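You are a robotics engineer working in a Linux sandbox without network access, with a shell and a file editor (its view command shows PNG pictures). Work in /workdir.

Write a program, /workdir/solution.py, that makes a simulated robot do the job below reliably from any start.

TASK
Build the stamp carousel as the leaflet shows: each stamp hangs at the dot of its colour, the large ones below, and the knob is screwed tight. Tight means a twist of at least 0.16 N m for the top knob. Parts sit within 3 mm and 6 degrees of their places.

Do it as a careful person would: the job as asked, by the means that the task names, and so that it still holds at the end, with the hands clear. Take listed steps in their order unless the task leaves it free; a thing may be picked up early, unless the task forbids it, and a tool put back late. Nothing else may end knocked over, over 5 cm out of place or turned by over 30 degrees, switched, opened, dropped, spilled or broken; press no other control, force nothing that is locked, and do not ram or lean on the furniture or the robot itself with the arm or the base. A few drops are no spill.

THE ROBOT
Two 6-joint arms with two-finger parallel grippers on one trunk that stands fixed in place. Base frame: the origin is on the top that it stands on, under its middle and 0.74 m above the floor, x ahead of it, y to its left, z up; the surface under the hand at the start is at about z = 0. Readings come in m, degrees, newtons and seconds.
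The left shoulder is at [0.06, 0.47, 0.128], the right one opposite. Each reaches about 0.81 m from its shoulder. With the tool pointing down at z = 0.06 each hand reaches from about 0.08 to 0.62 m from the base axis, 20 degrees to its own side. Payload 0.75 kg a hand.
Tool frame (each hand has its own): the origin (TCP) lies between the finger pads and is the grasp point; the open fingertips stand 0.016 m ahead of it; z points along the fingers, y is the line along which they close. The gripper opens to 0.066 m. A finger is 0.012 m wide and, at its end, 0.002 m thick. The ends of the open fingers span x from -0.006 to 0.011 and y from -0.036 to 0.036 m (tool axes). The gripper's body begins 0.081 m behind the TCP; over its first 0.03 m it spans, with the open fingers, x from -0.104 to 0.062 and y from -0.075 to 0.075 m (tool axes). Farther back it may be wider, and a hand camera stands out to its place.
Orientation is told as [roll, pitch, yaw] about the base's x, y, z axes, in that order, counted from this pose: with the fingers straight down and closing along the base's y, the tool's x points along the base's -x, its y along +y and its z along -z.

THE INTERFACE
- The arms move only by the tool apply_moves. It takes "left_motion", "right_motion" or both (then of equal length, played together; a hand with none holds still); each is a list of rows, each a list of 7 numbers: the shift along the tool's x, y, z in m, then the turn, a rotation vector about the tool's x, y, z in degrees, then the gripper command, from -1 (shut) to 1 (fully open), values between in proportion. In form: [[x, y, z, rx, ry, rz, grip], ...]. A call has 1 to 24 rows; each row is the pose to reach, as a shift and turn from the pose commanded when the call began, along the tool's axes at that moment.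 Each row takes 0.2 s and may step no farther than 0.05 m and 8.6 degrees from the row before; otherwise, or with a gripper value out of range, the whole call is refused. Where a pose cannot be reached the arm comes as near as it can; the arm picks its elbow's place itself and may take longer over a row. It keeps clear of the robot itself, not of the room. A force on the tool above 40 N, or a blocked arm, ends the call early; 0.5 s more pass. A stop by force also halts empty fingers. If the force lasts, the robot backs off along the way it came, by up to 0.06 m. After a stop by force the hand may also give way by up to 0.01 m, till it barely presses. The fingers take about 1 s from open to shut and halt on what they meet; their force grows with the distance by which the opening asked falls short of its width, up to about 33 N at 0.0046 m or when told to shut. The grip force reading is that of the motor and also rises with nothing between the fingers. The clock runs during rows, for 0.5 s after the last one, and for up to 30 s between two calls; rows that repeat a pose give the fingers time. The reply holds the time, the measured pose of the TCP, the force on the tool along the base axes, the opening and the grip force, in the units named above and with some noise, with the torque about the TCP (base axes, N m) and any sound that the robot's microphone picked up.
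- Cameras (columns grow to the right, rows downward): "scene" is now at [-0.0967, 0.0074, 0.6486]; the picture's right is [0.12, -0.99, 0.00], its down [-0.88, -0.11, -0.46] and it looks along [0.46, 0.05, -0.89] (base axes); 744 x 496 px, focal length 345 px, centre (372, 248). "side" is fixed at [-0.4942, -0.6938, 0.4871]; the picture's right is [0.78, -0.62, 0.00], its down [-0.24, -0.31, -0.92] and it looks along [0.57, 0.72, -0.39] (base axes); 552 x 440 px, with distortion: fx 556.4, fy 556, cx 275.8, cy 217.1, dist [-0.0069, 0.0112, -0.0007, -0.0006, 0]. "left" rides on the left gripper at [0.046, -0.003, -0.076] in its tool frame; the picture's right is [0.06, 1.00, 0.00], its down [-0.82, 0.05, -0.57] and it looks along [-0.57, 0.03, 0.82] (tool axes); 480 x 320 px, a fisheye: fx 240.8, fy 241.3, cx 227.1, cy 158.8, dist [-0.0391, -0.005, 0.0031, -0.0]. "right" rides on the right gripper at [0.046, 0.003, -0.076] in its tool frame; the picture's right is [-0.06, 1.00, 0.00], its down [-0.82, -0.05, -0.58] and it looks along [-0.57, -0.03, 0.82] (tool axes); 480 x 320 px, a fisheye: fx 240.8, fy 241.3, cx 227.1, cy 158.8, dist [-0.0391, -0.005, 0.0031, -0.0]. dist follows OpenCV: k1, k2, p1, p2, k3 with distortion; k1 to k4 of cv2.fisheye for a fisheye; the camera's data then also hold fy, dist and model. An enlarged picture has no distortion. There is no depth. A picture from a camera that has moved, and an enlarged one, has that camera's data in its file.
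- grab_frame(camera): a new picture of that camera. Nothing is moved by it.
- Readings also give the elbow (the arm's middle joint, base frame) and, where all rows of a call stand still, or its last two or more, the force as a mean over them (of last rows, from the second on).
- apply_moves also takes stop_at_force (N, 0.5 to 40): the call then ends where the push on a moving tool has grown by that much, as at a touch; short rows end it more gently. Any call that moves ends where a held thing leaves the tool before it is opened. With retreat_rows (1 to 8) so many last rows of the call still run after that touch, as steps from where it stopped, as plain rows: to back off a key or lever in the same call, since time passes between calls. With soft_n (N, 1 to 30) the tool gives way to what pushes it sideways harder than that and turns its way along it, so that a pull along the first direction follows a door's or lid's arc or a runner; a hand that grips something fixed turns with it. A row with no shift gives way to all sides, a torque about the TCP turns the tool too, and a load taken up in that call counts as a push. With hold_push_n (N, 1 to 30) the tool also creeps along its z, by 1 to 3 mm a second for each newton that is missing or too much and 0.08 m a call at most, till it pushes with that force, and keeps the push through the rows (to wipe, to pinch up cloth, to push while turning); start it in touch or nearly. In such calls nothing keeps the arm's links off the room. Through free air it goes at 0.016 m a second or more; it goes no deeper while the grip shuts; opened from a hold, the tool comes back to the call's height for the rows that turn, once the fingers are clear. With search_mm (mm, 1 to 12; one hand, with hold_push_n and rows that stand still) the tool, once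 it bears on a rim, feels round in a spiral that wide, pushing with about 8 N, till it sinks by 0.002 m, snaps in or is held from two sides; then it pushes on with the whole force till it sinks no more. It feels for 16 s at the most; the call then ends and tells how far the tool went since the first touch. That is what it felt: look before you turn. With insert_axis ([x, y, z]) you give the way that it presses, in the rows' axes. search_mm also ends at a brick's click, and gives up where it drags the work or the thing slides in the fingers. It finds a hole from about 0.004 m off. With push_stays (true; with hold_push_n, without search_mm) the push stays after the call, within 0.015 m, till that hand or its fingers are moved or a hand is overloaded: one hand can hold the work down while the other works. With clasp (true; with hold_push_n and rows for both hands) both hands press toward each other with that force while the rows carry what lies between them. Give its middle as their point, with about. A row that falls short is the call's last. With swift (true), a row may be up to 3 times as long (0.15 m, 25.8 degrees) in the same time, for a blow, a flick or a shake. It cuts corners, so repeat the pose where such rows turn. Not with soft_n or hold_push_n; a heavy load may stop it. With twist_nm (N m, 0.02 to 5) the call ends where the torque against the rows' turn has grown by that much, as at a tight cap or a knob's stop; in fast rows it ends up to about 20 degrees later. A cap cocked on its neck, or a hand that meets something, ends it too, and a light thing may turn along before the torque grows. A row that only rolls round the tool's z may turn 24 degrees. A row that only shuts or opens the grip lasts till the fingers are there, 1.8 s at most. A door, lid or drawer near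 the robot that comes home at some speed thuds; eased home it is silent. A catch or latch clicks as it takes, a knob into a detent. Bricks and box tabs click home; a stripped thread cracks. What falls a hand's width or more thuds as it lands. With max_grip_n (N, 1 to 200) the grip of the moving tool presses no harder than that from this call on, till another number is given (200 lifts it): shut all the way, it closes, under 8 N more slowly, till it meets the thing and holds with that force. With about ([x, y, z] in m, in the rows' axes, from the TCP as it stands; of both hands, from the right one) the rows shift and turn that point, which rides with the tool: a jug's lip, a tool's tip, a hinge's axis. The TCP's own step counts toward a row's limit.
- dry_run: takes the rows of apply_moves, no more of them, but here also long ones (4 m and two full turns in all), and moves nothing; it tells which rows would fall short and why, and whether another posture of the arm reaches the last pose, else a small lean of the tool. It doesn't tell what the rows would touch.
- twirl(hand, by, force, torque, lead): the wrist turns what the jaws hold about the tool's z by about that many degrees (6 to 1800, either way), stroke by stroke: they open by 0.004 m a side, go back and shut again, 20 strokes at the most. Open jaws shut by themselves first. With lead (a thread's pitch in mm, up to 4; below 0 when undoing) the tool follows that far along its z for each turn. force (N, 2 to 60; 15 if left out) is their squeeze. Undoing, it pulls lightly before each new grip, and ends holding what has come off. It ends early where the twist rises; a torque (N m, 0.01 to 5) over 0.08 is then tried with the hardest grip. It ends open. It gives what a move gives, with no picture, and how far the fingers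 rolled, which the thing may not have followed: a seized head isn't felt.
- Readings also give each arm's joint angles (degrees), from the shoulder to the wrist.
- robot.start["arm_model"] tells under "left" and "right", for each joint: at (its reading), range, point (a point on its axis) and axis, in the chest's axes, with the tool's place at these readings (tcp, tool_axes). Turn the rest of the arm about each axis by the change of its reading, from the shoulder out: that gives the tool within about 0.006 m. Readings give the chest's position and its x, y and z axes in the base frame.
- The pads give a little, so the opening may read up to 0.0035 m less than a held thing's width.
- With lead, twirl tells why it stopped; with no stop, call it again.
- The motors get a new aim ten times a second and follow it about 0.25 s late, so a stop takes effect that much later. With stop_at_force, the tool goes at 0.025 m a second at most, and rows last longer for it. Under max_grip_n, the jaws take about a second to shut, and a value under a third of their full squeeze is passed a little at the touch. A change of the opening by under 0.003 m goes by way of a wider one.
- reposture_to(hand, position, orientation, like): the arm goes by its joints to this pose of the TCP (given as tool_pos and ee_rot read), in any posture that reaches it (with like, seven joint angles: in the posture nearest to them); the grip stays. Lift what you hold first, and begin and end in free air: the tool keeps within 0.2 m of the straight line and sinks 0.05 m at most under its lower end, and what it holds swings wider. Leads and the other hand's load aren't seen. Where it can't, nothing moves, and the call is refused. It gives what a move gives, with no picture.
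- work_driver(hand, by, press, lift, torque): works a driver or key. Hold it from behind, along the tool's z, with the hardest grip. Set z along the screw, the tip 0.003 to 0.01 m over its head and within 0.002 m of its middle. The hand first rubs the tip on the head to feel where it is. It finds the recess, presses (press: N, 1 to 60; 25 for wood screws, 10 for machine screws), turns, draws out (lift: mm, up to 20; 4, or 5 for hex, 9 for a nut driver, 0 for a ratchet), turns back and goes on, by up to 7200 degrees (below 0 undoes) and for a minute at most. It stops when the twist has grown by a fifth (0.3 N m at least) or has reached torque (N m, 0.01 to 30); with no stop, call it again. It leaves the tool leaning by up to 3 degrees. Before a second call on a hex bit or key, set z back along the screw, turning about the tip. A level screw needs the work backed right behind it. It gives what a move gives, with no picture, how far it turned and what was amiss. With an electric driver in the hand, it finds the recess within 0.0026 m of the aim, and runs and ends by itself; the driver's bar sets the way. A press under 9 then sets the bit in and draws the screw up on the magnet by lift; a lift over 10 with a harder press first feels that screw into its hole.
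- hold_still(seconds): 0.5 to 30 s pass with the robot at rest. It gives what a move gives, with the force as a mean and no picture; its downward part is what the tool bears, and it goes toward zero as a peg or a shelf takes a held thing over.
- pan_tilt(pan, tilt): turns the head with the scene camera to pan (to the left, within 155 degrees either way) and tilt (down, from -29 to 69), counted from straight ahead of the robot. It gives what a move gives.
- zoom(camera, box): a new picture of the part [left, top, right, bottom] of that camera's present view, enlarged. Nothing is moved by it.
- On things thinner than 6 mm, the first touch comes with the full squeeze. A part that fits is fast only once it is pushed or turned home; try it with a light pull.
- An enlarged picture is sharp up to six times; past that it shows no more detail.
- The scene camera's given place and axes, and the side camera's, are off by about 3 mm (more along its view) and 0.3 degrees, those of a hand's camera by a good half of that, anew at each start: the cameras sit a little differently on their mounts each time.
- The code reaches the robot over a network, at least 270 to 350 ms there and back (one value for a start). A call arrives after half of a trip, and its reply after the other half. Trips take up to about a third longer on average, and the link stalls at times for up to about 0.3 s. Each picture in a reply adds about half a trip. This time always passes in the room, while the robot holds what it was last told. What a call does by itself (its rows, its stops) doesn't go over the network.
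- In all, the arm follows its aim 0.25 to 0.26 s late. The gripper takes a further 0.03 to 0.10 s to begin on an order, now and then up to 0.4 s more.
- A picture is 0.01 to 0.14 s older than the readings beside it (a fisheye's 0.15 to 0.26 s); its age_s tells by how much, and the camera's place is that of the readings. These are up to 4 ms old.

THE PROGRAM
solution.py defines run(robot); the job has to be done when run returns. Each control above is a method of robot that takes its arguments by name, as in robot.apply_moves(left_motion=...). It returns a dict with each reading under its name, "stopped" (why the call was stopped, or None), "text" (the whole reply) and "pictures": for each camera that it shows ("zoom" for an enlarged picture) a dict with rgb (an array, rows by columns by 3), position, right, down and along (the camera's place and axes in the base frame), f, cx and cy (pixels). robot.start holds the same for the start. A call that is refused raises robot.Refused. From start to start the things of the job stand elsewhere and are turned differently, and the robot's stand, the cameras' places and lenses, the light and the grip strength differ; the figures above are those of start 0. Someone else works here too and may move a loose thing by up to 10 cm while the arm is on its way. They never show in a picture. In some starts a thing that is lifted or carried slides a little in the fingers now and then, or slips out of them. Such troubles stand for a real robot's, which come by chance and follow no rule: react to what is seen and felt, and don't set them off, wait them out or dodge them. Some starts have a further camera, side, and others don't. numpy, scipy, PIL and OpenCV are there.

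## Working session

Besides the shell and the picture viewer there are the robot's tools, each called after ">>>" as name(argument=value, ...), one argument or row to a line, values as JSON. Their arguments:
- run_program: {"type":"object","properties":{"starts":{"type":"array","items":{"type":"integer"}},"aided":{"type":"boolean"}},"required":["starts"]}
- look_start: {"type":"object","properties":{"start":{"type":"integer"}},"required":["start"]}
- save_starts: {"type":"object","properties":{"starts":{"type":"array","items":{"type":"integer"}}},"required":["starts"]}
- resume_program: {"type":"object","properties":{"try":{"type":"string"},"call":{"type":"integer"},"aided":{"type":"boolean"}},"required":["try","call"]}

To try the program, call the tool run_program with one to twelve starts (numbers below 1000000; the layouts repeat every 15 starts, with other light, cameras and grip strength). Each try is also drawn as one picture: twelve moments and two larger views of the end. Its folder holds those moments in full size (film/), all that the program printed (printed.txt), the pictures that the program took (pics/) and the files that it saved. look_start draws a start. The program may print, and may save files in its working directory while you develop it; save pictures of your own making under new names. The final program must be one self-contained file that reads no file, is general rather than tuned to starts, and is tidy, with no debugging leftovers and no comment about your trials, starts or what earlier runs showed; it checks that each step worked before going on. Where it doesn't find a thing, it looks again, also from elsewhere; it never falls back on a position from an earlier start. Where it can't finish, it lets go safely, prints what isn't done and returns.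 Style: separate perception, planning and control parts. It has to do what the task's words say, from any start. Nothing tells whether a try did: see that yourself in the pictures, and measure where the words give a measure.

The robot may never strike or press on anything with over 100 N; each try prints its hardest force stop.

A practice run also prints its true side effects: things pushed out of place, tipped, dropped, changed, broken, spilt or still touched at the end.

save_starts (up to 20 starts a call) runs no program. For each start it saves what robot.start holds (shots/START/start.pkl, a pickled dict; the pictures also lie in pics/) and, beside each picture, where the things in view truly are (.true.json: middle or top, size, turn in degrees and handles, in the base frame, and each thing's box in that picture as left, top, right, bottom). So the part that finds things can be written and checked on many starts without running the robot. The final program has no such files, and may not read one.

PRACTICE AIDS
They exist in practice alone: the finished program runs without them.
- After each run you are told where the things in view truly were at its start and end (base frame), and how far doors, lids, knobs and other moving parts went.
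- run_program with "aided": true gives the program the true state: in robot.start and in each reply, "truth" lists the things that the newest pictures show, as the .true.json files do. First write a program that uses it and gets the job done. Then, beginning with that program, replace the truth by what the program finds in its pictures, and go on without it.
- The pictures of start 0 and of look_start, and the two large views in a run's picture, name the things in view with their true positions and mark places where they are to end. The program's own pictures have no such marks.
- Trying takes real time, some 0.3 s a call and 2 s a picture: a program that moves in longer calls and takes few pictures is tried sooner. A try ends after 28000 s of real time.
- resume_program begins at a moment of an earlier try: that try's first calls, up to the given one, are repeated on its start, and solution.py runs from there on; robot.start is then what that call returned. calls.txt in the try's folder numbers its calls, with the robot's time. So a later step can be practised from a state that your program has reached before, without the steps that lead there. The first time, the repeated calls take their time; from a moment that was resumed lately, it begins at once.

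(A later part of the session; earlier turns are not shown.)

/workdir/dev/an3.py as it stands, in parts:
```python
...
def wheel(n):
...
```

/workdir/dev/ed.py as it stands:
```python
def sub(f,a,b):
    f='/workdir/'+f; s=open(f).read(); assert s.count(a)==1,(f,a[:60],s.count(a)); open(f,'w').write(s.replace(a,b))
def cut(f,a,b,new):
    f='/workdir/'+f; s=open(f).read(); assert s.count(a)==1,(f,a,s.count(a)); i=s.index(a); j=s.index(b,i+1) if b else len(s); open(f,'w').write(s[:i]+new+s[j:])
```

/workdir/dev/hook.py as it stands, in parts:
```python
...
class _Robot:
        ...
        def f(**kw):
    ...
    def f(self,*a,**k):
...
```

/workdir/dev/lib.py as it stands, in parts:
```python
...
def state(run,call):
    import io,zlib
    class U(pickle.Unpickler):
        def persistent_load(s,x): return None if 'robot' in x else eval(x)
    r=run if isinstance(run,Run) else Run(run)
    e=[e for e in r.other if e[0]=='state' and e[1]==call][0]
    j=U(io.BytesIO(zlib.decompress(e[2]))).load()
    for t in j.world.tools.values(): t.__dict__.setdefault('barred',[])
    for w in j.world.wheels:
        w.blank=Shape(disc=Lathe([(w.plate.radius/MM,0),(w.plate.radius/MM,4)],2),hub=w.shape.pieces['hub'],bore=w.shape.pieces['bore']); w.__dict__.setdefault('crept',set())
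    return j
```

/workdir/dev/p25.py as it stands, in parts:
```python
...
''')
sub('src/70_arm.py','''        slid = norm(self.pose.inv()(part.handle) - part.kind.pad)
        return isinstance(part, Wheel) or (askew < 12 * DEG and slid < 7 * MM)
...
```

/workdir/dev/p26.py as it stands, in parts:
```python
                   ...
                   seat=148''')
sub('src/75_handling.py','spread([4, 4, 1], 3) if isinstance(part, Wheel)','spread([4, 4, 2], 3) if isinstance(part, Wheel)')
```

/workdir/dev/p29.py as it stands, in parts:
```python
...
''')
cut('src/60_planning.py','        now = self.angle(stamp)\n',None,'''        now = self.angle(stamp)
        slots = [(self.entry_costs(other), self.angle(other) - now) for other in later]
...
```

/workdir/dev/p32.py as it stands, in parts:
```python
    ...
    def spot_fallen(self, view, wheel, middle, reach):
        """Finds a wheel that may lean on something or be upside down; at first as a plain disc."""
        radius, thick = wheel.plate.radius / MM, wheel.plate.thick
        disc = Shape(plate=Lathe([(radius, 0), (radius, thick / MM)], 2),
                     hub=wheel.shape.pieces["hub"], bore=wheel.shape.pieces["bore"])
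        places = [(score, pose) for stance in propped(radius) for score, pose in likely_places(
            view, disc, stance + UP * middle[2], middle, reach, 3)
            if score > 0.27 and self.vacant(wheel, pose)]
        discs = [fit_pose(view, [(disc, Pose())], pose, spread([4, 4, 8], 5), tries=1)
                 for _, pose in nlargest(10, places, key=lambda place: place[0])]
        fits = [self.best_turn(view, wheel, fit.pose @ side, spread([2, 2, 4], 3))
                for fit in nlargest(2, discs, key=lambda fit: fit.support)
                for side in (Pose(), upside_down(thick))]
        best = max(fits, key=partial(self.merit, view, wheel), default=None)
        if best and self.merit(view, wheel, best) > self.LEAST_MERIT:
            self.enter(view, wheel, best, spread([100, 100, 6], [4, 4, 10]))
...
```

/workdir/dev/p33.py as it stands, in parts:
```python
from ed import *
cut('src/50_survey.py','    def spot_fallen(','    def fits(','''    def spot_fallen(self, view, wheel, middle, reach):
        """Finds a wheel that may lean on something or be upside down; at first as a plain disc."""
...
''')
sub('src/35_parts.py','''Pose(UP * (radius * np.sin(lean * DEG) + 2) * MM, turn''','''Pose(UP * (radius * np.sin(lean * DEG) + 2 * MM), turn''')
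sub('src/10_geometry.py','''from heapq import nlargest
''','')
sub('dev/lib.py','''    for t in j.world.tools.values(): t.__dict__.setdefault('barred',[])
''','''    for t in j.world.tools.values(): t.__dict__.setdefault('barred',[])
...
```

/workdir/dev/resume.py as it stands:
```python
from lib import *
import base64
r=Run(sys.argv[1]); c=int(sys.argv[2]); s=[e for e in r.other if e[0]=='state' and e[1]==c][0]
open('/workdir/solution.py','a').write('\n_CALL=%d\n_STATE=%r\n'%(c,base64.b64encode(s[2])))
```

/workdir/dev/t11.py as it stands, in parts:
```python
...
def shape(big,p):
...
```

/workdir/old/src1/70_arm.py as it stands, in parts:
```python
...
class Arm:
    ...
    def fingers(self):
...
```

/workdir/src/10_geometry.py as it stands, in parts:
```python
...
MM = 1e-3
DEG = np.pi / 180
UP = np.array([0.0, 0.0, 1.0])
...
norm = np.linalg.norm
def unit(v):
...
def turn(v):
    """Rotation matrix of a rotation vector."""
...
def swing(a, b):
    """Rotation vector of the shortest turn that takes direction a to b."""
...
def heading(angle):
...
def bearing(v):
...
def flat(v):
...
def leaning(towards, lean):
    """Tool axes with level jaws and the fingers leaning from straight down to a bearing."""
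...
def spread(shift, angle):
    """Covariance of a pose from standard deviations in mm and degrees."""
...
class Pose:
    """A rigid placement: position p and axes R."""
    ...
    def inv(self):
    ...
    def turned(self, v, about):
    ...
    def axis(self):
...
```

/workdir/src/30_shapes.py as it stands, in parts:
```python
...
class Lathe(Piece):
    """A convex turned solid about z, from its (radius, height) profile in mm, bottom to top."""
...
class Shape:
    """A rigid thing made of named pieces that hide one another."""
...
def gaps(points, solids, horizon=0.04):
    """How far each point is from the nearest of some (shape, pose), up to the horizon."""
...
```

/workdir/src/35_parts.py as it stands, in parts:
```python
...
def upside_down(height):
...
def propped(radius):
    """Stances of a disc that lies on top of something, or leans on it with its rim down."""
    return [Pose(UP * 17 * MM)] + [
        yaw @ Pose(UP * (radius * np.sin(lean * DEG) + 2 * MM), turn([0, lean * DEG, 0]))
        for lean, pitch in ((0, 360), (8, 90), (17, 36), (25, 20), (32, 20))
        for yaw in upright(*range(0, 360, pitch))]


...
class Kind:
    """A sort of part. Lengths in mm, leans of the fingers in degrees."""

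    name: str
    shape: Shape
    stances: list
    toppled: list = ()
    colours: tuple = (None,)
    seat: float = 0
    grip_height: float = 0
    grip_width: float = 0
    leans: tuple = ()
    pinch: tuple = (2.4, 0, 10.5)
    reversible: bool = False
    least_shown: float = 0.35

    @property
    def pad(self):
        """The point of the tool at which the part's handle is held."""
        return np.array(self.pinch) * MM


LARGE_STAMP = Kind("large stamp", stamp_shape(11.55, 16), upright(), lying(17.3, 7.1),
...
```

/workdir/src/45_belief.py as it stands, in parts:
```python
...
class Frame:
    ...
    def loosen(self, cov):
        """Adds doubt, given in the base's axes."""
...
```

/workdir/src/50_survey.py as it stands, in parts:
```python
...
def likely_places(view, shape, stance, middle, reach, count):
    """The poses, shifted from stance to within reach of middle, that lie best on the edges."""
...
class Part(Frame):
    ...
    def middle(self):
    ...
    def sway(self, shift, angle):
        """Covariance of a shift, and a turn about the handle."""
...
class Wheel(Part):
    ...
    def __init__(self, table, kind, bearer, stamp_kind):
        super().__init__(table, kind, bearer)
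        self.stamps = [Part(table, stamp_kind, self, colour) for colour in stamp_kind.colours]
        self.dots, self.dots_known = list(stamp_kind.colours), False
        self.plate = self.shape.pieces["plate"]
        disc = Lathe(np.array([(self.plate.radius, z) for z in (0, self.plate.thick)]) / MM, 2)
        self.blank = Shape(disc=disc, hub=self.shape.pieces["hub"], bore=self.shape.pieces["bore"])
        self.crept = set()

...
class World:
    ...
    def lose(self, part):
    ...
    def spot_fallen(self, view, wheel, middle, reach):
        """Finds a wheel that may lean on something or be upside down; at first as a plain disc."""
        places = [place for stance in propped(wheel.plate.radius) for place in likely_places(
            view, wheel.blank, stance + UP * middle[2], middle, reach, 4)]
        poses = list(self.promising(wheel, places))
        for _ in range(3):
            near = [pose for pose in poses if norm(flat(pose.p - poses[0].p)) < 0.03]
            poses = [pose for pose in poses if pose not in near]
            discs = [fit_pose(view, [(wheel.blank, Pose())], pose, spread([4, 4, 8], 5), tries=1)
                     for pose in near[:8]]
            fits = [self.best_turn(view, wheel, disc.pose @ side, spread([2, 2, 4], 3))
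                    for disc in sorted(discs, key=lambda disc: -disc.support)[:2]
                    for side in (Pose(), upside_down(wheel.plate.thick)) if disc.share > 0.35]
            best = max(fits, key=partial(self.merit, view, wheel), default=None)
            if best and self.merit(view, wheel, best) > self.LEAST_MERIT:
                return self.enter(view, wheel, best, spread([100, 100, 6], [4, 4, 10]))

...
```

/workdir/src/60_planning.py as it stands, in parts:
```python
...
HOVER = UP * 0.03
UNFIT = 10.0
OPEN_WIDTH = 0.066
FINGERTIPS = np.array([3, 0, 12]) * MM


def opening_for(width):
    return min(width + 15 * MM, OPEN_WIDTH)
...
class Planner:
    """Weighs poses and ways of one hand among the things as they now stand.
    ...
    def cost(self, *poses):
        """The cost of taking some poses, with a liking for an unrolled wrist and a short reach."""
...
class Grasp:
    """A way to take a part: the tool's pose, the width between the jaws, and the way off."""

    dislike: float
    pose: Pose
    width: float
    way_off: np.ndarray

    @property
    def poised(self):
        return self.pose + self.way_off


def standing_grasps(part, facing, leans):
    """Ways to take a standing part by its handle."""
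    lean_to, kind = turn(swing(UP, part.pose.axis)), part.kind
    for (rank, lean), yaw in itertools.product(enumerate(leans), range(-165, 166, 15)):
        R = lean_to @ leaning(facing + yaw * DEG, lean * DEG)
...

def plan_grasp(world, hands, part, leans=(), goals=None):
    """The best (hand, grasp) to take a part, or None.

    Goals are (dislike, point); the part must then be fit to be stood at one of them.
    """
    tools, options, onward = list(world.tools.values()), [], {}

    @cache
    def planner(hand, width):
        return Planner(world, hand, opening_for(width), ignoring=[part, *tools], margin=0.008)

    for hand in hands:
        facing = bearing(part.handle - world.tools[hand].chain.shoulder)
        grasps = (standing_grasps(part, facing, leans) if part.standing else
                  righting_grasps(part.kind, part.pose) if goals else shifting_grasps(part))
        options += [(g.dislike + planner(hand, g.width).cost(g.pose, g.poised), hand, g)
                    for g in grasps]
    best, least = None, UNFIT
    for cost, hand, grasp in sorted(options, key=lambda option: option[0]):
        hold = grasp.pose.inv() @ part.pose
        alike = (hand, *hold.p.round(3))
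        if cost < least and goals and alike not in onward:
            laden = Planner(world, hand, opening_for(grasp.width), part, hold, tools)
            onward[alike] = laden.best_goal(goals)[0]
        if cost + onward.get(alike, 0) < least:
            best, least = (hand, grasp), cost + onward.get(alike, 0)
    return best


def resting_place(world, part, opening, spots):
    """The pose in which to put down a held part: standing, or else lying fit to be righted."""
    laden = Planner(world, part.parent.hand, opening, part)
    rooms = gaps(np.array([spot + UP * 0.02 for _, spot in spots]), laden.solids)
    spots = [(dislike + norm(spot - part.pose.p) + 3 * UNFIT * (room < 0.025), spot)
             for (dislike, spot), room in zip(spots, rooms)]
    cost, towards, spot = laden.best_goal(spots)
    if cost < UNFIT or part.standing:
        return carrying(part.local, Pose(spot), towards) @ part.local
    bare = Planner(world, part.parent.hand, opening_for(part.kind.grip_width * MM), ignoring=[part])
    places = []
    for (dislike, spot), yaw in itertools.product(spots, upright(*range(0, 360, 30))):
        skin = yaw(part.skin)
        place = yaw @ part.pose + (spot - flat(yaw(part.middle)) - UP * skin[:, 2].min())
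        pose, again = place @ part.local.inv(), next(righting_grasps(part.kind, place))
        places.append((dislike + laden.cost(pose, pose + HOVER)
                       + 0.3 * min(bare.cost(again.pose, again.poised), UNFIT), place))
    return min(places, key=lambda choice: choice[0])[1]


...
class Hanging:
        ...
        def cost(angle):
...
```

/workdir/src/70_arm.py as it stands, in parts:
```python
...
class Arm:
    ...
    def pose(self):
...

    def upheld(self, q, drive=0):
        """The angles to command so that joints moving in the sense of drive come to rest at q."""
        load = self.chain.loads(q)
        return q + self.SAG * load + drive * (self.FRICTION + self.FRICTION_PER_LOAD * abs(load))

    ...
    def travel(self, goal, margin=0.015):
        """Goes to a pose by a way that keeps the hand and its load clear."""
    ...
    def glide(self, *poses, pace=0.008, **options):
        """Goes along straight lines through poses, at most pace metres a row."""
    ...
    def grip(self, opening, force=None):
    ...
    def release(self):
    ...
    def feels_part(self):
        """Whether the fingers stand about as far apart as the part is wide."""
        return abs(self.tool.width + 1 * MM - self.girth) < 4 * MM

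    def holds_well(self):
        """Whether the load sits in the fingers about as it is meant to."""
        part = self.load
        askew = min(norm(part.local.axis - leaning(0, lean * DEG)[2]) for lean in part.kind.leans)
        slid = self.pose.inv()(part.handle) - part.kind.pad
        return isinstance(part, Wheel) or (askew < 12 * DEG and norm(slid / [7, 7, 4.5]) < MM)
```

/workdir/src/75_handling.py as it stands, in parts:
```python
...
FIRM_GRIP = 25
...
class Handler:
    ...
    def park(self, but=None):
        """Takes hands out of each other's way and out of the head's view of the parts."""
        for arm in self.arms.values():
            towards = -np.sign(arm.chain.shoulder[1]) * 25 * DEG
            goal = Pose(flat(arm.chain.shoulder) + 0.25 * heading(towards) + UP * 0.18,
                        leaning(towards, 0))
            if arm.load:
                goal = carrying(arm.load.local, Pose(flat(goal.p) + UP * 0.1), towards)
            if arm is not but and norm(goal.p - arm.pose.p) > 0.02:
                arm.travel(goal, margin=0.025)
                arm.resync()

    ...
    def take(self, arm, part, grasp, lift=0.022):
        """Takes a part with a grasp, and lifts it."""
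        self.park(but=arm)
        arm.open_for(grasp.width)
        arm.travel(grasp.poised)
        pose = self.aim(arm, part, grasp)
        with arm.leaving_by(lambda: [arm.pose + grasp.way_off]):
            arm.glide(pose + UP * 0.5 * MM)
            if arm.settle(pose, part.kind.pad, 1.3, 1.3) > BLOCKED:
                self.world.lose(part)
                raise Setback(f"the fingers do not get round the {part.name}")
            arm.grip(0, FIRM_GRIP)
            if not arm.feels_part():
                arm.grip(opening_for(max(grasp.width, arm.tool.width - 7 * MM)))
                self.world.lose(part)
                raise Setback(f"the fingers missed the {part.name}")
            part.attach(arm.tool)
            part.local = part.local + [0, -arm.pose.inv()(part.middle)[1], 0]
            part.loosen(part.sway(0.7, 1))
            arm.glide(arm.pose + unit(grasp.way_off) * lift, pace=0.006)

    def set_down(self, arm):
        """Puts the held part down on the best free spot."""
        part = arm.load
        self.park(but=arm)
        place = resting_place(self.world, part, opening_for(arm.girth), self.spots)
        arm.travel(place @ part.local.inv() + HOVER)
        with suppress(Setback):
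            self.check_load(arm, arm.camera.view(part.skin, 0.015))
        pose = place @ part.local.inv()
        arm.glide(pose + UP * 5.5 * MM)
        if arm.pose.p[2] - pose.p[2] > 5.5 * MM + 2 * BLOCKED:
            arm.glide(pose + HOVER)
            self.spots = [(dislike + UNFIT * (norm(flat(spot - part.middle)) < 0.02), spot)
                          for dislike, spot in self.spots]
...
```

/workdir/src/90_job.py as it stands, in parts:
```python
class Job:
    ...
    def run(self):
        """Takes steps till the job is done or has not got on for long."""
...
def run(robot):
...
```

```bash
cd /workdir/dev; cat > p34.py <<'E'
from ed import *
sub('src/50_survey.py','''        disc = Lathe(np.array([(self.plate.radius, z) for z in (0, self.plate.thick)]) / MM, 2)
        self.blank = Shape(disc=disc, hub=self.shape.pieces["hub"], bore=self.shape.pieces["bore"])
''','')
sub('src/50_survey.py','''        places = [place for stance in propped(wheel.plate.radius) for place in likely_places(
            view, wheel.blank, stance + UP * middle[2], middle, reach, 4)]
''','''        radius, thick = wheel.plate.radius, wheel.plate.thick
        blank = Shape(disc=Lathe([(radius / MM, 0), (radius / MM, thick / MM)], 2))
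        places = [place for stance in propped(radius)
                  for place in likely_places(view, blank, stance + UP * middle[2], middle, reach, 4)]
''')
sub('src/50_survey.py','[(wheel.blank, Pose())]','[(blank, Pose())]')
sub('src/50_survey.py','upside_down(wheel.plate.thick)','upside_down(thick)')
sub('dev/lib.py','''w.blank=Shape(disc=Lathe([(w.plate.radius/MM,0),(w.plate.radius/MM,4)],2),hub=w.shape.pieces['hub'],bore=w.shape.pieces['bore']); ''','')
E
python3 p34.py; OMP_NUM_THREADS=1 python3 t27.py
```

```text
019_start34 small found 0.85 share 0.85 [-3. -3. 15.] tilt 9 true 8 gap 21.9 5 7.7s
019_start34 small found 0.89 share 0.89 [-0. -1.  6.] tilt 7 true 7 gap 19.0 5 8.3s
019_start36 small found 0.90 share 0.90 [-6.  1. -1.] tilt 9 true 10 gap 2.5 5 8.1s
019_start35 large found 0.82 share 0.82 [ 5. -0.  2.] tilt 25 true 25 gap 0.9 10 9.2s
019_start37 large found 0.63 share 0.78 [-2. -0.  1.] tilt 155 true 155 gap -0.9 5 9.7s
028_start2 small found 0.85 share 0.85 [-5. -0.  9.] tilt 8 true 7 gap 13.7 5 9.8s
028_start6 large found 0.91 share 0.91 [-5.  2. -2.] tilt 5 true 5 gap 1.2 5 8.3s
028_start8 large found 0.89 share 0.89 [ 0. -1.  3.] tilt 0 true 0 gap -0.0 5 8.0s
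028_start8 small found 0.63 share 0.78 [ 4.  3. -0.] tilt 178 true 180 gap -1.7 5 6.1s
030_start71 small found 0.96 share 0.96 [4. 1. 4.] tilt 10 true 10 gap 3.4 10 9.6s
033_start1 large found 0.91 share 0.91 [ 5. -0.  1.] tilt 4 true 5 gap 0.9 5 7.3s
033_start1 small found 0.99 share 0.99 [1. 1. 2.] tilt 11 true 10 gap 5.4 5 10.7s
033_start1 small found 0.98 share 0.98 [1. 2. 1.] tilt 11 true 10 gap 5.3 5 9.7s
033_start10 large found 0.84 share 0.84 [2. 1. 1.] tilt 11 true 11 gap 3.1 5 6.9s
033_start10 small found 0.92 share 0.92 [5. 2. 2.] tilt 0 true 0 gap 4.1 5 6.6s
033_start12 large found 0.85 share 0.85 [-2. -0. -1.] tilt 25 true 25 gap 1.9 5 6.5s
033_start13 large found 0.83 share 0.83 [-4.  1.  1.] tilt 11 true 11 gap 3.7 10 7.1s
033_start13 small found 0.92 share 0.92 [-7.  0.  1.] tilt 12 true 10 gap 2.4 5 7.0s
033_start2 large found 0.84 share 0.84 [-1.  3.  1.] tilt 6 true 6 gap 1.1 5 6.0s
033_start3 large found 0.75 share 0.75 [0. 1. 1.] tilt 27 true 27 gap 0.0 5 9.8s
033_start4 large found 0.84 share 0.84 [2. 3. 2.] tilt 6 true 6 gap 1.4 10 9.0s
033_start4 small found 0.69 share 0.86 [0. 1. 3.] tilt 179 true 180 gap 19.0 5 9.1s
033_start5 large found 0.90 share 0.90 [ 1. -1. -1.] tilt 5 true 5 gap 2.2 10 9.0s
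033_start6 large found 0.92 share 0.92 [-7. -1.  1.] tilt 5 true 5 gap 1.2 5 6.9s
033_start5 small found 0.89 share 0.89 [ 0. -3. 13.] tilt 7 true 6 gap 19.5 5 8.4s
033_start7 large found 0.86 share 0.86 [-3.  1.  1.] tilt 7 true 7 gap 4.5 10 8.5s
033_start6 small found 0.91 share 0.91 [-9. -0. 10.] tilt 2 true 0 gap -10.1 5 9.2s
033_start7 small found 0.94 share 0.94 [-4.  1.  2.] tilt 1 true 0 gap -0.8 5 7.2s
033_start8 large found 0.90 share 0.90 [-0. -2.  3.] tilt 5 true 5 gap 3.1 5 7.5s
033_start9 large found 0.88 share 0.88 [ 3.  1. -0.] tilt 5 true 5 gap -0.2 5 6.3s
033_start8 small found 0.76 share 0.95 [3. 1. 1.] tilt 179 true 180 gap 11.3 5 6.7s
033_start9 small found 0.86 share 0.86 [-2. -1. 14.] tilt 5 true 6 gap 12.8 5 6.7s
```

```bash
cd /workdir/dev; cat > p35.py <<'E'
from ed import *
sub('src/35_parts.py','[Pose(UP * 17 * MM)]','[Pose(UP * 14 * MM)]')
sub('src/50_survey.py','spread([100, 100, 6], [4, 4, 10])','spread([100, 100, 8], [4, 4, 10])')
sub('src/50_survey.py','''        places = [place for stance in propped(radius)
                  for place in likely_places(view, blank, stance + UP * middle[2], middle, reach, 4)]
''','''        places = [place for stance in propped(radius) for place in likely_places(
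            view, blank, stance + UP * middle[2], middle, reach, 4)]
''')
sub('src/60_planning.py','''FINGERTIPS = np.array([3, 0, 12]) * MM
''','''FINGERTIPS = np.array([3, 0, 12]) * MM
RIM_WIDTH = 6 * MM
RIM_HEIGHT = 20 * MM
''')
sub('src/60_planning.py','''def plan_grasp(''','''def rim_grasps(plate, pose):
    """Ways to get one finger under and one over the rim of a plate, between two slots."""
    for k, share, roll in itertools.product(range(plate.slots), (0.3, 0.5, 0.7), (90, -90)):
        out = heading(2 * np.pi * (k + share) / plate.slots)
        R = leaning(bearing(pose.R @ -out), 43 * DEG) @ turn(UP * roll * DEG)
        point = pose((plate.radius - 9 * MM) * out + UP * plate.thick / 2)
        yield Grasp(abs(share - 0.5) - 3 * pose.R[2] @ out, Pose(point - R @ FINGERTIPS, R),
                    RIM_WIDTH, -0.035 * R[:, 2])


def swung_up(plate, pose):
    """Where the tool gets to from a rim grasp as the plate swings in line with the fingers."""
    return pose + 2 * plate.radius * (unit(flat(pose.axis)) - pose.axis)


def plan_laying(world, wheel, spots):
    """The rim grasp in which to leave a wheel, hub up, that is held by its rim."""
    hand, opening = wheel.parent.hand, opening_for(RIM_WIDTH)
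    laden = Planner(world, hand, opening, wheel)
    bare = Planner(world, hand, opening, ignoring=[wheel], margin=0.008)
    choices = []
    for _, spot in spots:
        place = Pose(spot + UP * RIM_HEIGHT)
        crowding = UNFIT * (1 - gaps(place(wheel.shape.skin), bare.solids, 0.02).min() / 0.02)
        choices += [(crowding + bare.cost(g.pose) + laden.cost(swung_up(wheel.plate, g.pose)), g)
                    for g in rim_grasps(wheel.plate, place) if (g.pose @ wheel.local).axis[2] > 0]
    return min(choices, key=lambda choice: choice[0])[1]


def plan_grasp(''')
sub('src/60_planning.py','''        grasps = (standing_grasps(part, facing, leans) if part.standing else
''','''        grasps = (standing_grasps(part, facing, leans) if part.standing else
                  rim_grasps(part.plate, part.pose) if isinstance(part, Wheel) else
''')
sub('src/70_arm.py','''        part = self.load
        askew =''','''        part = self.load
        if isinstance(part, Wheel):
            return not self.on_rim
        askew =''')
sub('src/70_arm.py','''        return isinstance(part, Wheel) or (askew < 12 * DEG and norm(slid / [7, 7, 4.5]) < MM)''','''        return askew < 12 * DEG and norm(slid / [7, 7, 4.5]) < MM''')
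sub('src/70_arm.py','''    def upheld(''','''    @property
    def on_rim(self):
        """Whether the fingers are set for a wheel's rim."""
        return self.girth == RIM_WIDTH

    def upheld(''')
sub('src/75_handling.py','''            arm.grip(0, FIRM_GRIP)
            if not arm.feels_part():''','''            arm.grip(0, FIRM_GRIP)
            if arm.on_rim:
                self.swing_up(arm, part)
            if not arm.feels_part():''')
sub('src/75_handling.py','''            part.local = part.local + [0, -arm.pose.inv()(part.middle)[1], 0]
''','''            if not arm.on_rim:
                part.local = part.local + [0, -arm.pose.inv()(part.middle)[1], 0]
''')
sub('src/75_handling.py','''    def set_down(self, arm):
        """Puts the held part down on the best free spot."""
        part = arm.load
        self.park(but=arm)
''','''    def swing_up(self, arm, wheel):
        """Lifts the pinched rim of a wheel till the wheel hangs in line with the fingers."""
        hold = arm.pose.inv() @ wheel.pose
        across = hold(UP * wheel.plate.thick / 2) - FINGERTIPS
        arm.glide(swung_up(wheel.plate, arm.pose), pace=0.005)
        wheel.local = arm.pose @ hold.turned(swing(across, UP), FINGERTIPS)
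        wheel.loosen(spread(2, 4))

    def lay_down(self, arm):
        """Lowers a wheel that is held by its rim on to a free spot, hub up."""
        wheel = arm.load
        grasp = plan_laying(self.world, wheel, self.spots)
        touching = swung_up(wheel.plate, grasp.pose) + UP * -RIM_HEIGHT
        arm.travel(touching + HOVER)
        arm.glide(touching)
        self.world.lose(wheel)
        arm.release()
        arm.glide(grasp.pose, grasp.poised, pace=0.005)

    def set_down(self, arm):
        """Puts the held part down on the best free spot."""
        part = arm.load
        self.park(but=arm)
        if arm.on_rim:
            return self.lay_down(arm)
''')
sub('src/75_handling.py','''            if arm.load:
                goal = carrying''','''            if arm.load and not arm.on_rim:
                goal = carrying''')
E
python3 p35.py; cd ..; cat > dev/e17.py <<'E'


def experiment(job):
    todo=[w for w in job.world.wheels if not w.fitted][0]
    job.MOST_IDLE_STEPS=4
    job.__class__.steps_left=lambda s,f=job.__class__.steps_left: (x for x in f(s) if not todo.fitted)
    job.run(); print('FITTED',todo.fitted)
E
for s in 033_start4 033_start8 033_start6 033_start3 033_start12 028_start8 019_start37; do grep -A1 "SETBACK.*wheel slipped" runs/$s/log.txt | tail -1; done; ./mk dev/e17.py; cd dev; c=$(grep -A1 "SETBACK.*wheel slipped" ../runs/033_start4/log.txt | tail -1 | sed -E 's/\[([0-9]+).*/\1/'); python3 resume.py 033_start4 $c; echo $c; python3 -c "import sys; sys.path.insert(0,'..'); import solution"
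```

```text
[308 473s] == recover
[333 510s] == recover
[322 476s] == recover
[71 123s] == recover
[72 118s] == recover
[424 661s] == recover
[70 122s] == recover
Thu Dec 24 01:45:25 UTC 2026
308
```

>>> resume_program(
  try="033_start4",
  call=308,
  aided=true,
)

```text
start 4: the program ran to its end; ended at 1541 s after 160 calls; force stops 0; side effects: sc small is still touched; picture: runs/034_start4/film.png
truly, at the start (base frame, m): carousel foot middle [0.149, 0.024, 0.09], turned -95.0 degrees; short sleeve middle [0.211, 0.172, 0.032], turned -88.0 degrees; large wheel middle [0.151, 0.296, 0.018], turned -63.0 degrees; large stamp middle [0.13, -0.216, 0.035], turned -93.0 degrees; large stamp middle [-0.003, -0.268, 0.035], turned -93.0 degrees; large stamp middle [0.059, -0.33, 0.035], turned -93.0 degrees; large stamp middle [0.198, -0.161, 0.035], turned -93.0 degrees; large stamp middle [0.068, -0.155, 0.035], turned -93.0 degrees; large stamp middle [0.192, -0.278, 0.035], turned -93.0 degrees; large stamp middle [0.0, -0.21, 0.035], turned -93.0 degrees; large stamp middle [0.127, -0.275, 0.035], turned -93.0 degrees; long sleeve middle [0.149, 0.168, 0.037], turned -88.0 degrees; small wheel middle [0.036, 0.198, 0.018], turned -63.0 degrees; small stamp middle [-0.006, -0.326, 0.035], turned -93.0 degrees; small stamp middle [0.065, -0.213, 0.035], turned -93.0 degrees; small stamp middle [0.003, -0.151, 0.035], turned -93.0 degrees
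truly, at the end (base frame, m): carousel foot middle [0.149, 0.024, 0.09], turned -95.0 degrees; short sleeve middle [0.149, 0.024, 0.046], turned -96.0 degrees; large wheel middle [0.149, 0.024, 0.08], turned -167.0 degrees; large stamp middle [0.134, 0.089, 0.069], turned 90.0 degrees; large stamp middle [0.093, 0.06, 0.069], turned 102.0 degrees; large stamp middle [0.083, 0.01, 0.069], turned -165.0 degrees; large stamp middle [0.114, -0.032, 0.069], turned -76.0 degrees; large stamp middle [0.164, -0.04, 0.069], turned -104.0 degrees; large stamp middle [0.205, -0.011, 0.069], turned -26.0 degrees; large stamp middle [0.214, 0.039, 0.069], turned -28.0 degrees; large stamp middle [0.184, 0.08, 0.069], turned 48.0 degrees; long sleeve middle [0.149, 0.024, 0.119], turned -101.0 degrees; small wheel middle [0.256, 0.368, 0.134], turned 156.0 degrees; small stamp middle [-0.006, -0.326, 0.035], turned -93.0 degrees; small stamp middle [0.065, -0.213, 0.035], turned -93.0 degrees; small stamp middle [0.003, -0.151, 0.035], turned -93.0 degrees
Setback: stopped in row 4 (left hand): the held thing left the tool; the commanded pose is now the measured one
Setback: the left arm falls short (row 12: the arm would meet the robot's body; short by 0.006 m and 0.0 degrees)
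Setback: the small wheel is nowhere to be seen
Setback: the small wheel is nowhere to be seen
Not done: putting on the small wheel; hanging the white small stamp, red small stamp, yellow small stamp, green small stamp, blue small stamp; checking the small wheel; putting on the knob; tightening the knob.
FITTED False
```

```bash
cd /workdir; grep -v "  fit " runs/034_start4/log.txt | head -50 | cut -c1-210; cat dev/show.py
```

```text
[308 0s] == thread small wheel
[308 0s]     route [[141.0, 76.0, 253.0], [287.0, 364.0, 180.0]] worst [0.0, 0.0, 0.0] 0.4s
[310 478s]     travel left [287. 364. 180.] miss [-0.4  0.5 -0.2] q [-24. -21. 120.  -3.  80.   1.] F [5.4, -3.0, 1.9] w 34.4
[311 478s]     seen foot scene [150.4  24.9   0.1] tilt 0.0 yaw 0.0 err [1.4 0.9 0.6] true tilt 0
[311 478s]     seen large wheel scene [150.3  24.8  70.3] tilt 0.2 yaw -77.3 err [1.3 0.8 0.3] true tilt 0
[312 478s]     stock kn:19 0.90/97 whsm:20 0.88/130 resm:21 0.89/117 yesm:22 0.84/101 grsm:23 0.91/148 blsm:24 0.91/127
[314 478s]   found small wheel fit 48 0.74 [ 30.2 123.9  22.5] tilt 179.5 yaw -26.6 err [0.3 0.8 2.5] true tilt 180
[314 478s]   -- look_closer small wheel
[314 478s]     route [[286.0, 365.0, 180.0], [35.0, 184.0, 100.0]] worst [0.0, 0.0, 0.0] 0.5s
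[316 497s]     travel left [ 35. 184. 100.] miss [ 0.4 -0.1  0.9] q [-94.  -8. 125.  -3.  64.   1.] F [-0.5, -1.0, 4.0] w 34.4
[317 497s]     seen small wheel left [ 30.6 124.2  20.8] tilt 179.9 yaw -26.6 err [0.7 1.2 0.8] true tilt 180
[317 497s]     grasp w 6.0 lean 43
[317 497s]   -- take left small wheel 
[317 497s]     route [[35.0, 185.0, 101.0], [-36.0, 154.0, 53.0]] worst [0.0, 0.0, 0.0] 0.3s
[319 503s]     travel left [-36. 154.  53.] miss [-0.3  2.2 -1.4] q [-130.   11.  123.   43.   67.  -40.] F [4.1, 4.7, 1.3] w 21.4
[320 503s]     seen small wheel left [ 30.7 124.7  19.9] tilt 179.8 yaw -26.7 err [ 0.8  1.6 -0.1] true tilt 180
[321 506s]     glide miss [-1.8 -0.1  2. ] F [-2.4, 0.3, 7.9] w 21.0
[324 509s]     settle 3 [-1.5 -0.6  2.3] trim [ 0.11  0.1   0.17  0.09 -0.15 -0.14]
[325 510s]     grip (0, 25) 24.7 F [0.1, 0.5, 6.2] w 12.2
[326 512s]   >> apply_moves stopped in row 4 (left hand): the held thing left the tool; the commanded pose is now the measured one
[327 513s] SETBACK stopped in row 4 (left hand): the held thing left the tool; the commanded pose is now the measured one
[328 514s]     glide miss [-0.4  2.5 -5.5] F [1.5, 0.7, -5.2] w 0.0
[328 514s] == recover
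[328 514s]     route [[-32.0, 153.0, 56.0], [287.0, 364.0, 180.0]] worst [0.0, 0.1, 0.0] 0.5s
[330 520s]     travel left [287. 364. 180.] miss [-0.4 -0.6 -2.6] q [-25. -20. 121.  -2.  80.   0.] F [-1.5, -0.4, -4.6] w 0.0
[332 520s]     seen foot scene [150.4  25.1   0.1] tilt 0.0 yaw 0.0 err [1.4 1.2 0.6] true tilt 0
[332 520s]     seen large wheel scene [150.2  25.1  70.3] tilt 0.2 yaw -77.3 err [1.2 1.1 0.3] true tilt 0
[333 520s]     stock kn:103 0.91/98 smwh:104 0.16/37 whsm:105 0.87/129 resm:106 0.89/118 yesm:107 0.90/108 grsm:108 0.94/152 blsm:109 0.91/127
[334 520s]     stock kn:110 0.91/98 smwh:111 0.13/29 whsm:112 0.89/132 resm:113 0.88/116 yesm:114 0.88/105 grsm:115 0.94/152 blsm:116 0.91/127
[334 520s]   LOSE small wheel [ 30.7 124.7  19.9] tilt 179.8 yaw -26.7 no truth
[335 520s]   found small wheel fit 147 0.70 [ 56.6 111.6  21.6] tilt 179.4 yaw 120.4 err [0.6 0.6 1.6] true tilt 180
[335 520s] == thread small wheel
[336 520s]     seen foot scene [150.4  25.1   0.1] tilt 0.0 yaw 0.0 err [1.4 1.2 0.6] true tilt 0
[336 520s]     seen large wheel scene [150.2  25.1  70.4] tilt 0.2 yaw -77.3 err [1.2 1.  0.4] true tilt 0
[337 520s]     stock kn:191 0.88/95 smwh:192 0.80/185 whsm:193 0.91/134 resm:194 0.88/116 yesm:195 0.85/102 grsm:196 0.91/148 blsm:197 0.91/128
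[337 520s]   -- look_closer small wheel
[337 520s]     route [[286.0, 363.0, 178.0], [57.0, 172.0, 100.0]] worst [0.0, 0.0, 0.0] 0.4s
[339 540s]     travel left [ 57. 172. 100.] miss [ 0.3  0.6 -0.6] q [-90.  -6. 123.  -3.  63.   1.] F [-0.7, -1.0, 3.5] w 0.0
[340 540s]     seen small wheel left [ 56.8 111.5  21.1] tilt 178.8 yaw 120.7 err [0.7 0.9 1.1] true tilt 180
[340 540s]     grasp w 6.0 lean 43
[340 540s]   -- take left small wheel 
[340 540s]     route [[57.0, 174.0, 99.0], [-5.0, 169.0, 79.0]] worst [0.0, 0.0, 0.0] 0.4s
[342 547s]     travel left [-16. 120.  54.] miss [ 1.5  1.4 -1.1] q [-122.   20.  110.   37.   76.  -42.] F [4.2, 6.9, 0.7] w 21.0
[343 547s]     seen small wheel left [ 57.  111.9  20.1] tilt 179.4 yaw 120.6 err [0.9 1.1 0.1] true tilt 180
[344 550s]     glide miss [ 0.6 -0.3 -0.8] F [-1.3, -1.4, 3.3] w 21.0
[345 551s]     grip (0, 25) 28.1 F [-0.9, 0.5, 7.2] w 13.2
[346 554s]   >> apply_moves left hand out of reach, approached as far as the arm can: row 12 (row 12: the arm would meet the robot's body; short by 0.006 m and 0.0 degrees)
[347 555s] SETBACK the left arm falls short (row 12: the arm would meet the robot's body; short by 0.006 m and 0.0 degrees)
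[348 557s]     glide miss [ 2.2 -1.7  1.9] F [0.6, 0.5, -5.4] w 2.9
[348 557s] == recover
from lib import *
r=Run(sys.argv[1]); h=int(sys.argv[2]); cols=int(sys.argv[3]); I=[]
for a in sys.argv[4:]:
    if a[0]=='p':
        im=r.pic(int(a[1:]))['rgb']; im=(255*(im/255.)**.8).astype(np.uint8); im=im[::-1,::-1].copy() if im.shape[1]==480 else im; cv2.putText(im,a,(3,16),0,.55,(0,255,255),2); I.append(im)
    else: I.append(r.overlay(int(a.lstrip('r')),2 if h>520 else 1,a[0]=='r'))
sheet('/workdir/pics/a.png',I,cols,h)
```

View /workdir/runs/034_start4/film.png

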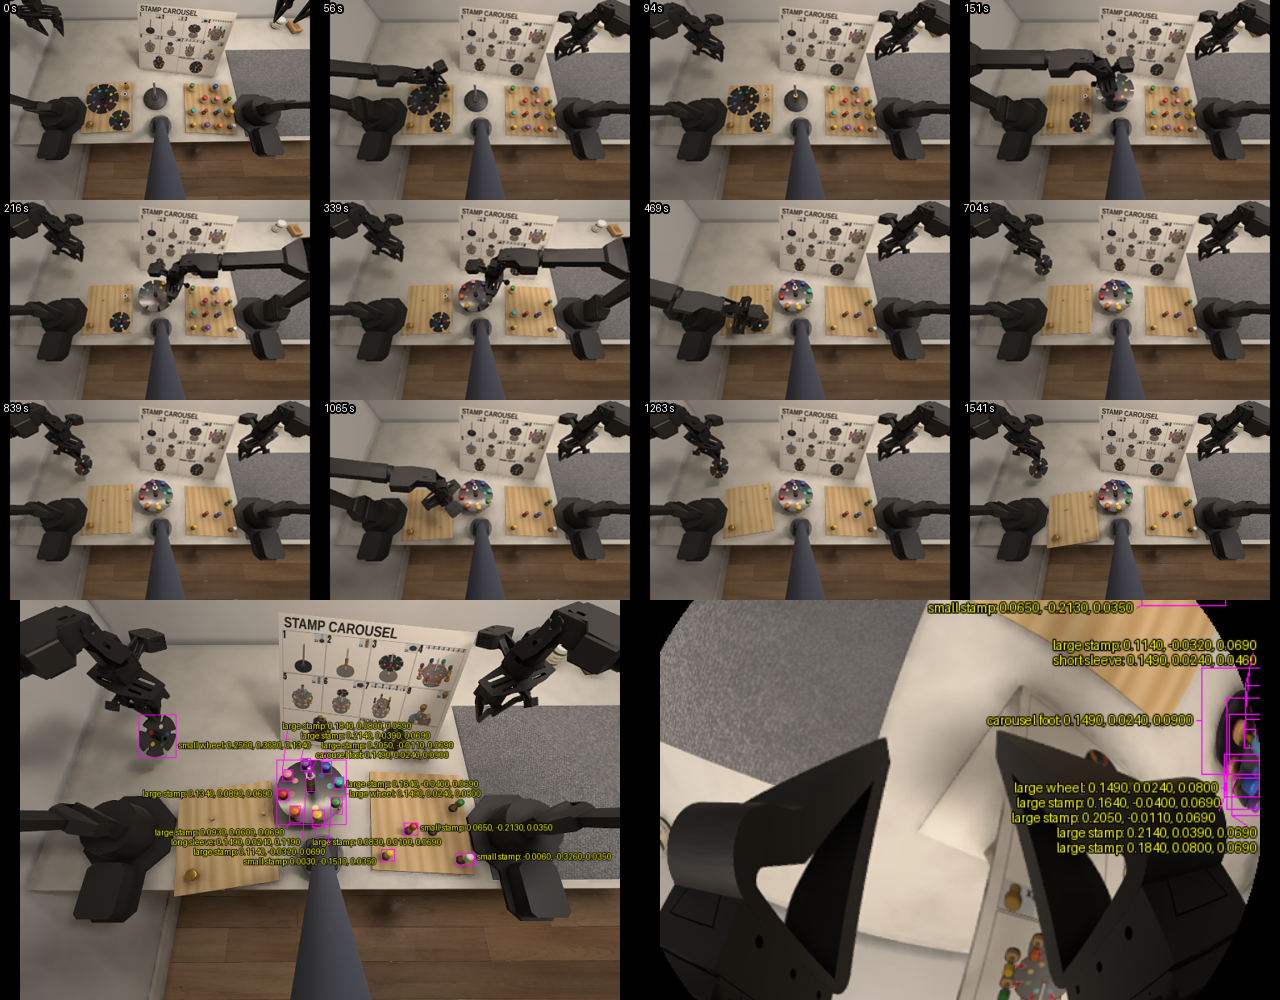

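```bash
cd /workdir/dev; cat > p36.py <<'E'
from ed import *
sub('src/60_planning.py','''    """A way to take a part: the tool's pose, the width between the jaws, and the way off."""
''','''    """A way to take a part: the tool's pose, the width between the jaws, and the way off.

    A part that is taken by its rim swings in line with the fingers on the way to the pose swung.
    """
''')
sub('src/60_planning.py','''    way_off: np.ndarray

    @property
    def poised(self):
        return self.pose + self.way_off
''','''    way_off: np.ndarray
    swung: Pose = None

    @property
    def poised(self):
        return self.pose + self.way_off

    @property
    def poses(self):
        return filter(None, (self.pose, self.poised, self.swung))
''')
cut('src/60_planning.py','''        point = pose((plate.radius - 9''','def plan_laying','''        tool = Pose(pose((plate.radius - 9 * MM) * out + UP * plate.thick / 2) - R @ FINGERTIPS, R)
        yield Grasp(abs(share - 0.5) - 3 * pose.R[2] @ out, tool, RIM_WIDTH, -0.035 * tool.axis,
                    tool + 2 * plate.radius * (unit(flat(tool.axis)) - tool.axis))


''')
sub('src/60_planning.py','laden.cost(swung_up(wheel.plate, g.pose))','laden.cost(g.swung)')
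sub('src/60_planning.py','.cost(g.pose, g.poised), hand, g)\n                    for g in grasps]','.cost(*g.poses), hand, g) for g in grasps]')
sub('src/60_planning.py','bare.cost(again.pose, again.poised)','bare.cost(*again.poses)')
sub('src/70_arm.py','''        return abs(self.tool.width + 1 * MM''','''        if self.on_rim:
            return self.tool.width > 1.2 * MM
        return abs(self.tool.width + 1 * MM''')
sub('src/75_handling.py','''            if arm.on_rim:
                self.swing_up(arm, part)
''','')
cut('src/75_handling.py','''            if not arm.on_rim:
                part.local''','    def lay_down','''            part.loosen(part.sway(0.7, 1))
            if arm.on_rim:
                across = part.local(UP * part.plate.thick / 2) - FINGERTIPS
                part.local = part.local.turned(swing(across, UP), FINGERTIPS)
                arm.glide(pose @ grasp.pose.inv() @ grasp.swung, pace=0.005)
            else:
                part.local = part.local + [0, -arm.pose.inv()(part.middle)[1], 0]
            arm.glide(arm.pose + unit(grasp.way_off) * lift, pace=0.006)

''')
sub('src/75_handling.py','swung_up(wheel.plate, grasp.pose) + UP','grasp.swung + UP')
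E
python3 p36.py; cd ..; ./mk dev/e17.py; cd dev; python3 resume.py 033_start4 308; sed -n 40,95p ../src/45_belief.py
```

```text
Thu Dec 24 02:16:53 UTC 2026

    def slopes(self, origin):
        return np.zeros((6, len(self.belief.cov)))


class Frame:
    """A pose in a parent frame, known to within a covariance."""

    def __init__(self, parent, local, cov):
        self.belief, self.parent, self.local = parent.belief, parent, local
        self.span = self.belief.enrol(self, cov)

    @property
    def pose(self):
        return self.parent.pose @ self.local

    def slopes(self, origin):
        """How this frame shifts, and turns about origin, with the errors of the whole state."""
        slopes = self.parent.slopes(origin)
        slopes[:, self.span] += carry_twist(self.pose.p, origin) @ turn_twist(self.parent.pose.R)
        return slopes

    def absorb(self, step):
        self.local = self.local.moved(step)

    def loosen(self, cov):
        """Adds doubt, given in the base's axes."""
        back = turn_twist(self.parent.pose.R.T)
        self.belief.cov[self.span, self.span] += back @ cov @ back.T

    def place(self, parent, local, cov):
        """Starts afresh at a pose."""
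        self.parent, self.local = parent, local
        self.belief.cov[self.span] = self.belief.cov[:, self.span] = 0
        self.loosen(cov)

    def attach(self, parent):
        """Stays where it is, and moves with another parent from now on."""
        pose = self.pose
        change = np.eye(len(self.belief.cov))
        change[self.span] = turn_twist(parent.pose.R.T) @ (self.slopes(pose.p)
                                                           - parent.slopes(pose.p))
        self.belief.cov = change @ self.belief.cov @ change.T
        self.parent, self.local = parent, parent.pose.inv() @ pose


class Tool:
    """Where a hand truly is, given the motors' angles q.

    Its errors: six joint offsets, and a passing one (play in the gears) that fades as it travels.
    """

    PASSING = spread(0.8, 0.25)

    def __init__(self, belief, start, hand):
        self.belief, self.hand, self.chain = belief, hand, Chain(start, hand)
```

>>> resume_program(
  try="033_start4",
  call=308,
  aided=true,
)

```text
start 4: the program ran to its end; ended at 713 s after 111 calls; force stops 0; side effects: none; picture: runs/035_start4/film.png
truly, at the start (base frame, m): carousel foot middle [0.149, 0.024, 0.09], turned -95.0 degrees; short sleeve middle [0.211, 0.172, 0.032], turned -88.0 degrees; large wheel middle [0.151, 0.296, 0.018], turned -63.0 degrees; large stamp middle [0.13, -0.216, 0.035], turned -93.0 degrees; large stamp middle [-0.003, -0.268, 0.035], turned -93.0 degrees; large stamp middle [0.059, -0.33, 0.035], turned -93.0 degrees; large stamp middle [0.198, -0.161, 0.035], turned -93.0 degrees; large stamp middle [0.068, -0.155, 0.035], turned -93.0 degrees; large stamp middle [0.192, -0.278, 0.035], turned -93.0 degrees; large stamp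 middle [0.0, -0.21, 0.035], turned -93.0 degrees; large stamp middle [0.127, -0.275, 0.035], turned -93.0 degrees; long sleeve middle [0.149, 0.168, 0.037], turned -88.0 degrees; small wheel middle [0.036, 0.198, 0.018], turned -63.0 degrees; small stamp middle [-0.006, -0.326, 0.035], turned -93.0 degrees; small stamp middle [0.065, -0.213, 0.035], turned -93.0 degrees; small stamp middle [0.003, -0.151, 0.035], turned -93.0 degrees
truly, at the end (base frame, m): carousel foot middle [0.149, 0.024, 0.09], turned -95.0 degrees; short sleeve middle [0.149, 0.024, 0.046], turned -96.0 degrees; large wheel middle [0.149, 0.024, 0.08], turned -167.0 degrees; large stamp middle [0.134, 0.089, 0.069], turned 90.0 degrees; large stamp middle [0.093, 0.06, 0.069], turned 102.0 degrees; large stamp middle [0.083, 0.01, 0.069], turned -165.0 degrees; large stamp middle [0.114, -0.032, 0.069], turned -76.0 degrees; large stamp middle [0.164, -0.04, 0.069], turned -104.0 degrees; large stamp middle [0.205, -0.011, 0.069], turned -26.0 degrees; large stamp middle [0.214, 0.039, 0.069], turned -28.0 degrees; large stamp middle [0.184, 0.08, 0.069], turned 48.0 degrees; long sleeve middle [0.149, 0.024, 0.119], turned -101.0 degrees; small wheel middle [0.065, 0.065, 0.01], turned 98.0 degrees; small stamp middle [-0.006, -0.326, 0.035], turned -93.0 degrees; small stamp middle [0.065, -0.213, 0.035], turned -93.0 degrees; small stamp middle [0.003, -0.151, 0.035], turned -93.0 degrees
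Setback: the small wheel slipped out of the left hand
Setback: the small wheel slipped out of the left hand
Setback: the small wheel slipped out of the left hand
Setback: the small wheel slipped out of the left hand
Setback: stopped in row 1 (left hand): the held thing left the tool; the commanded pose is now the measured one
Not done: putting on the small wheel; hanging the white small stamp, red small stamp, yellow small stamp, green small stamp, blue small stamp; checking the small wheel; putting on the knob; tightening the knob.
FITTED False
```

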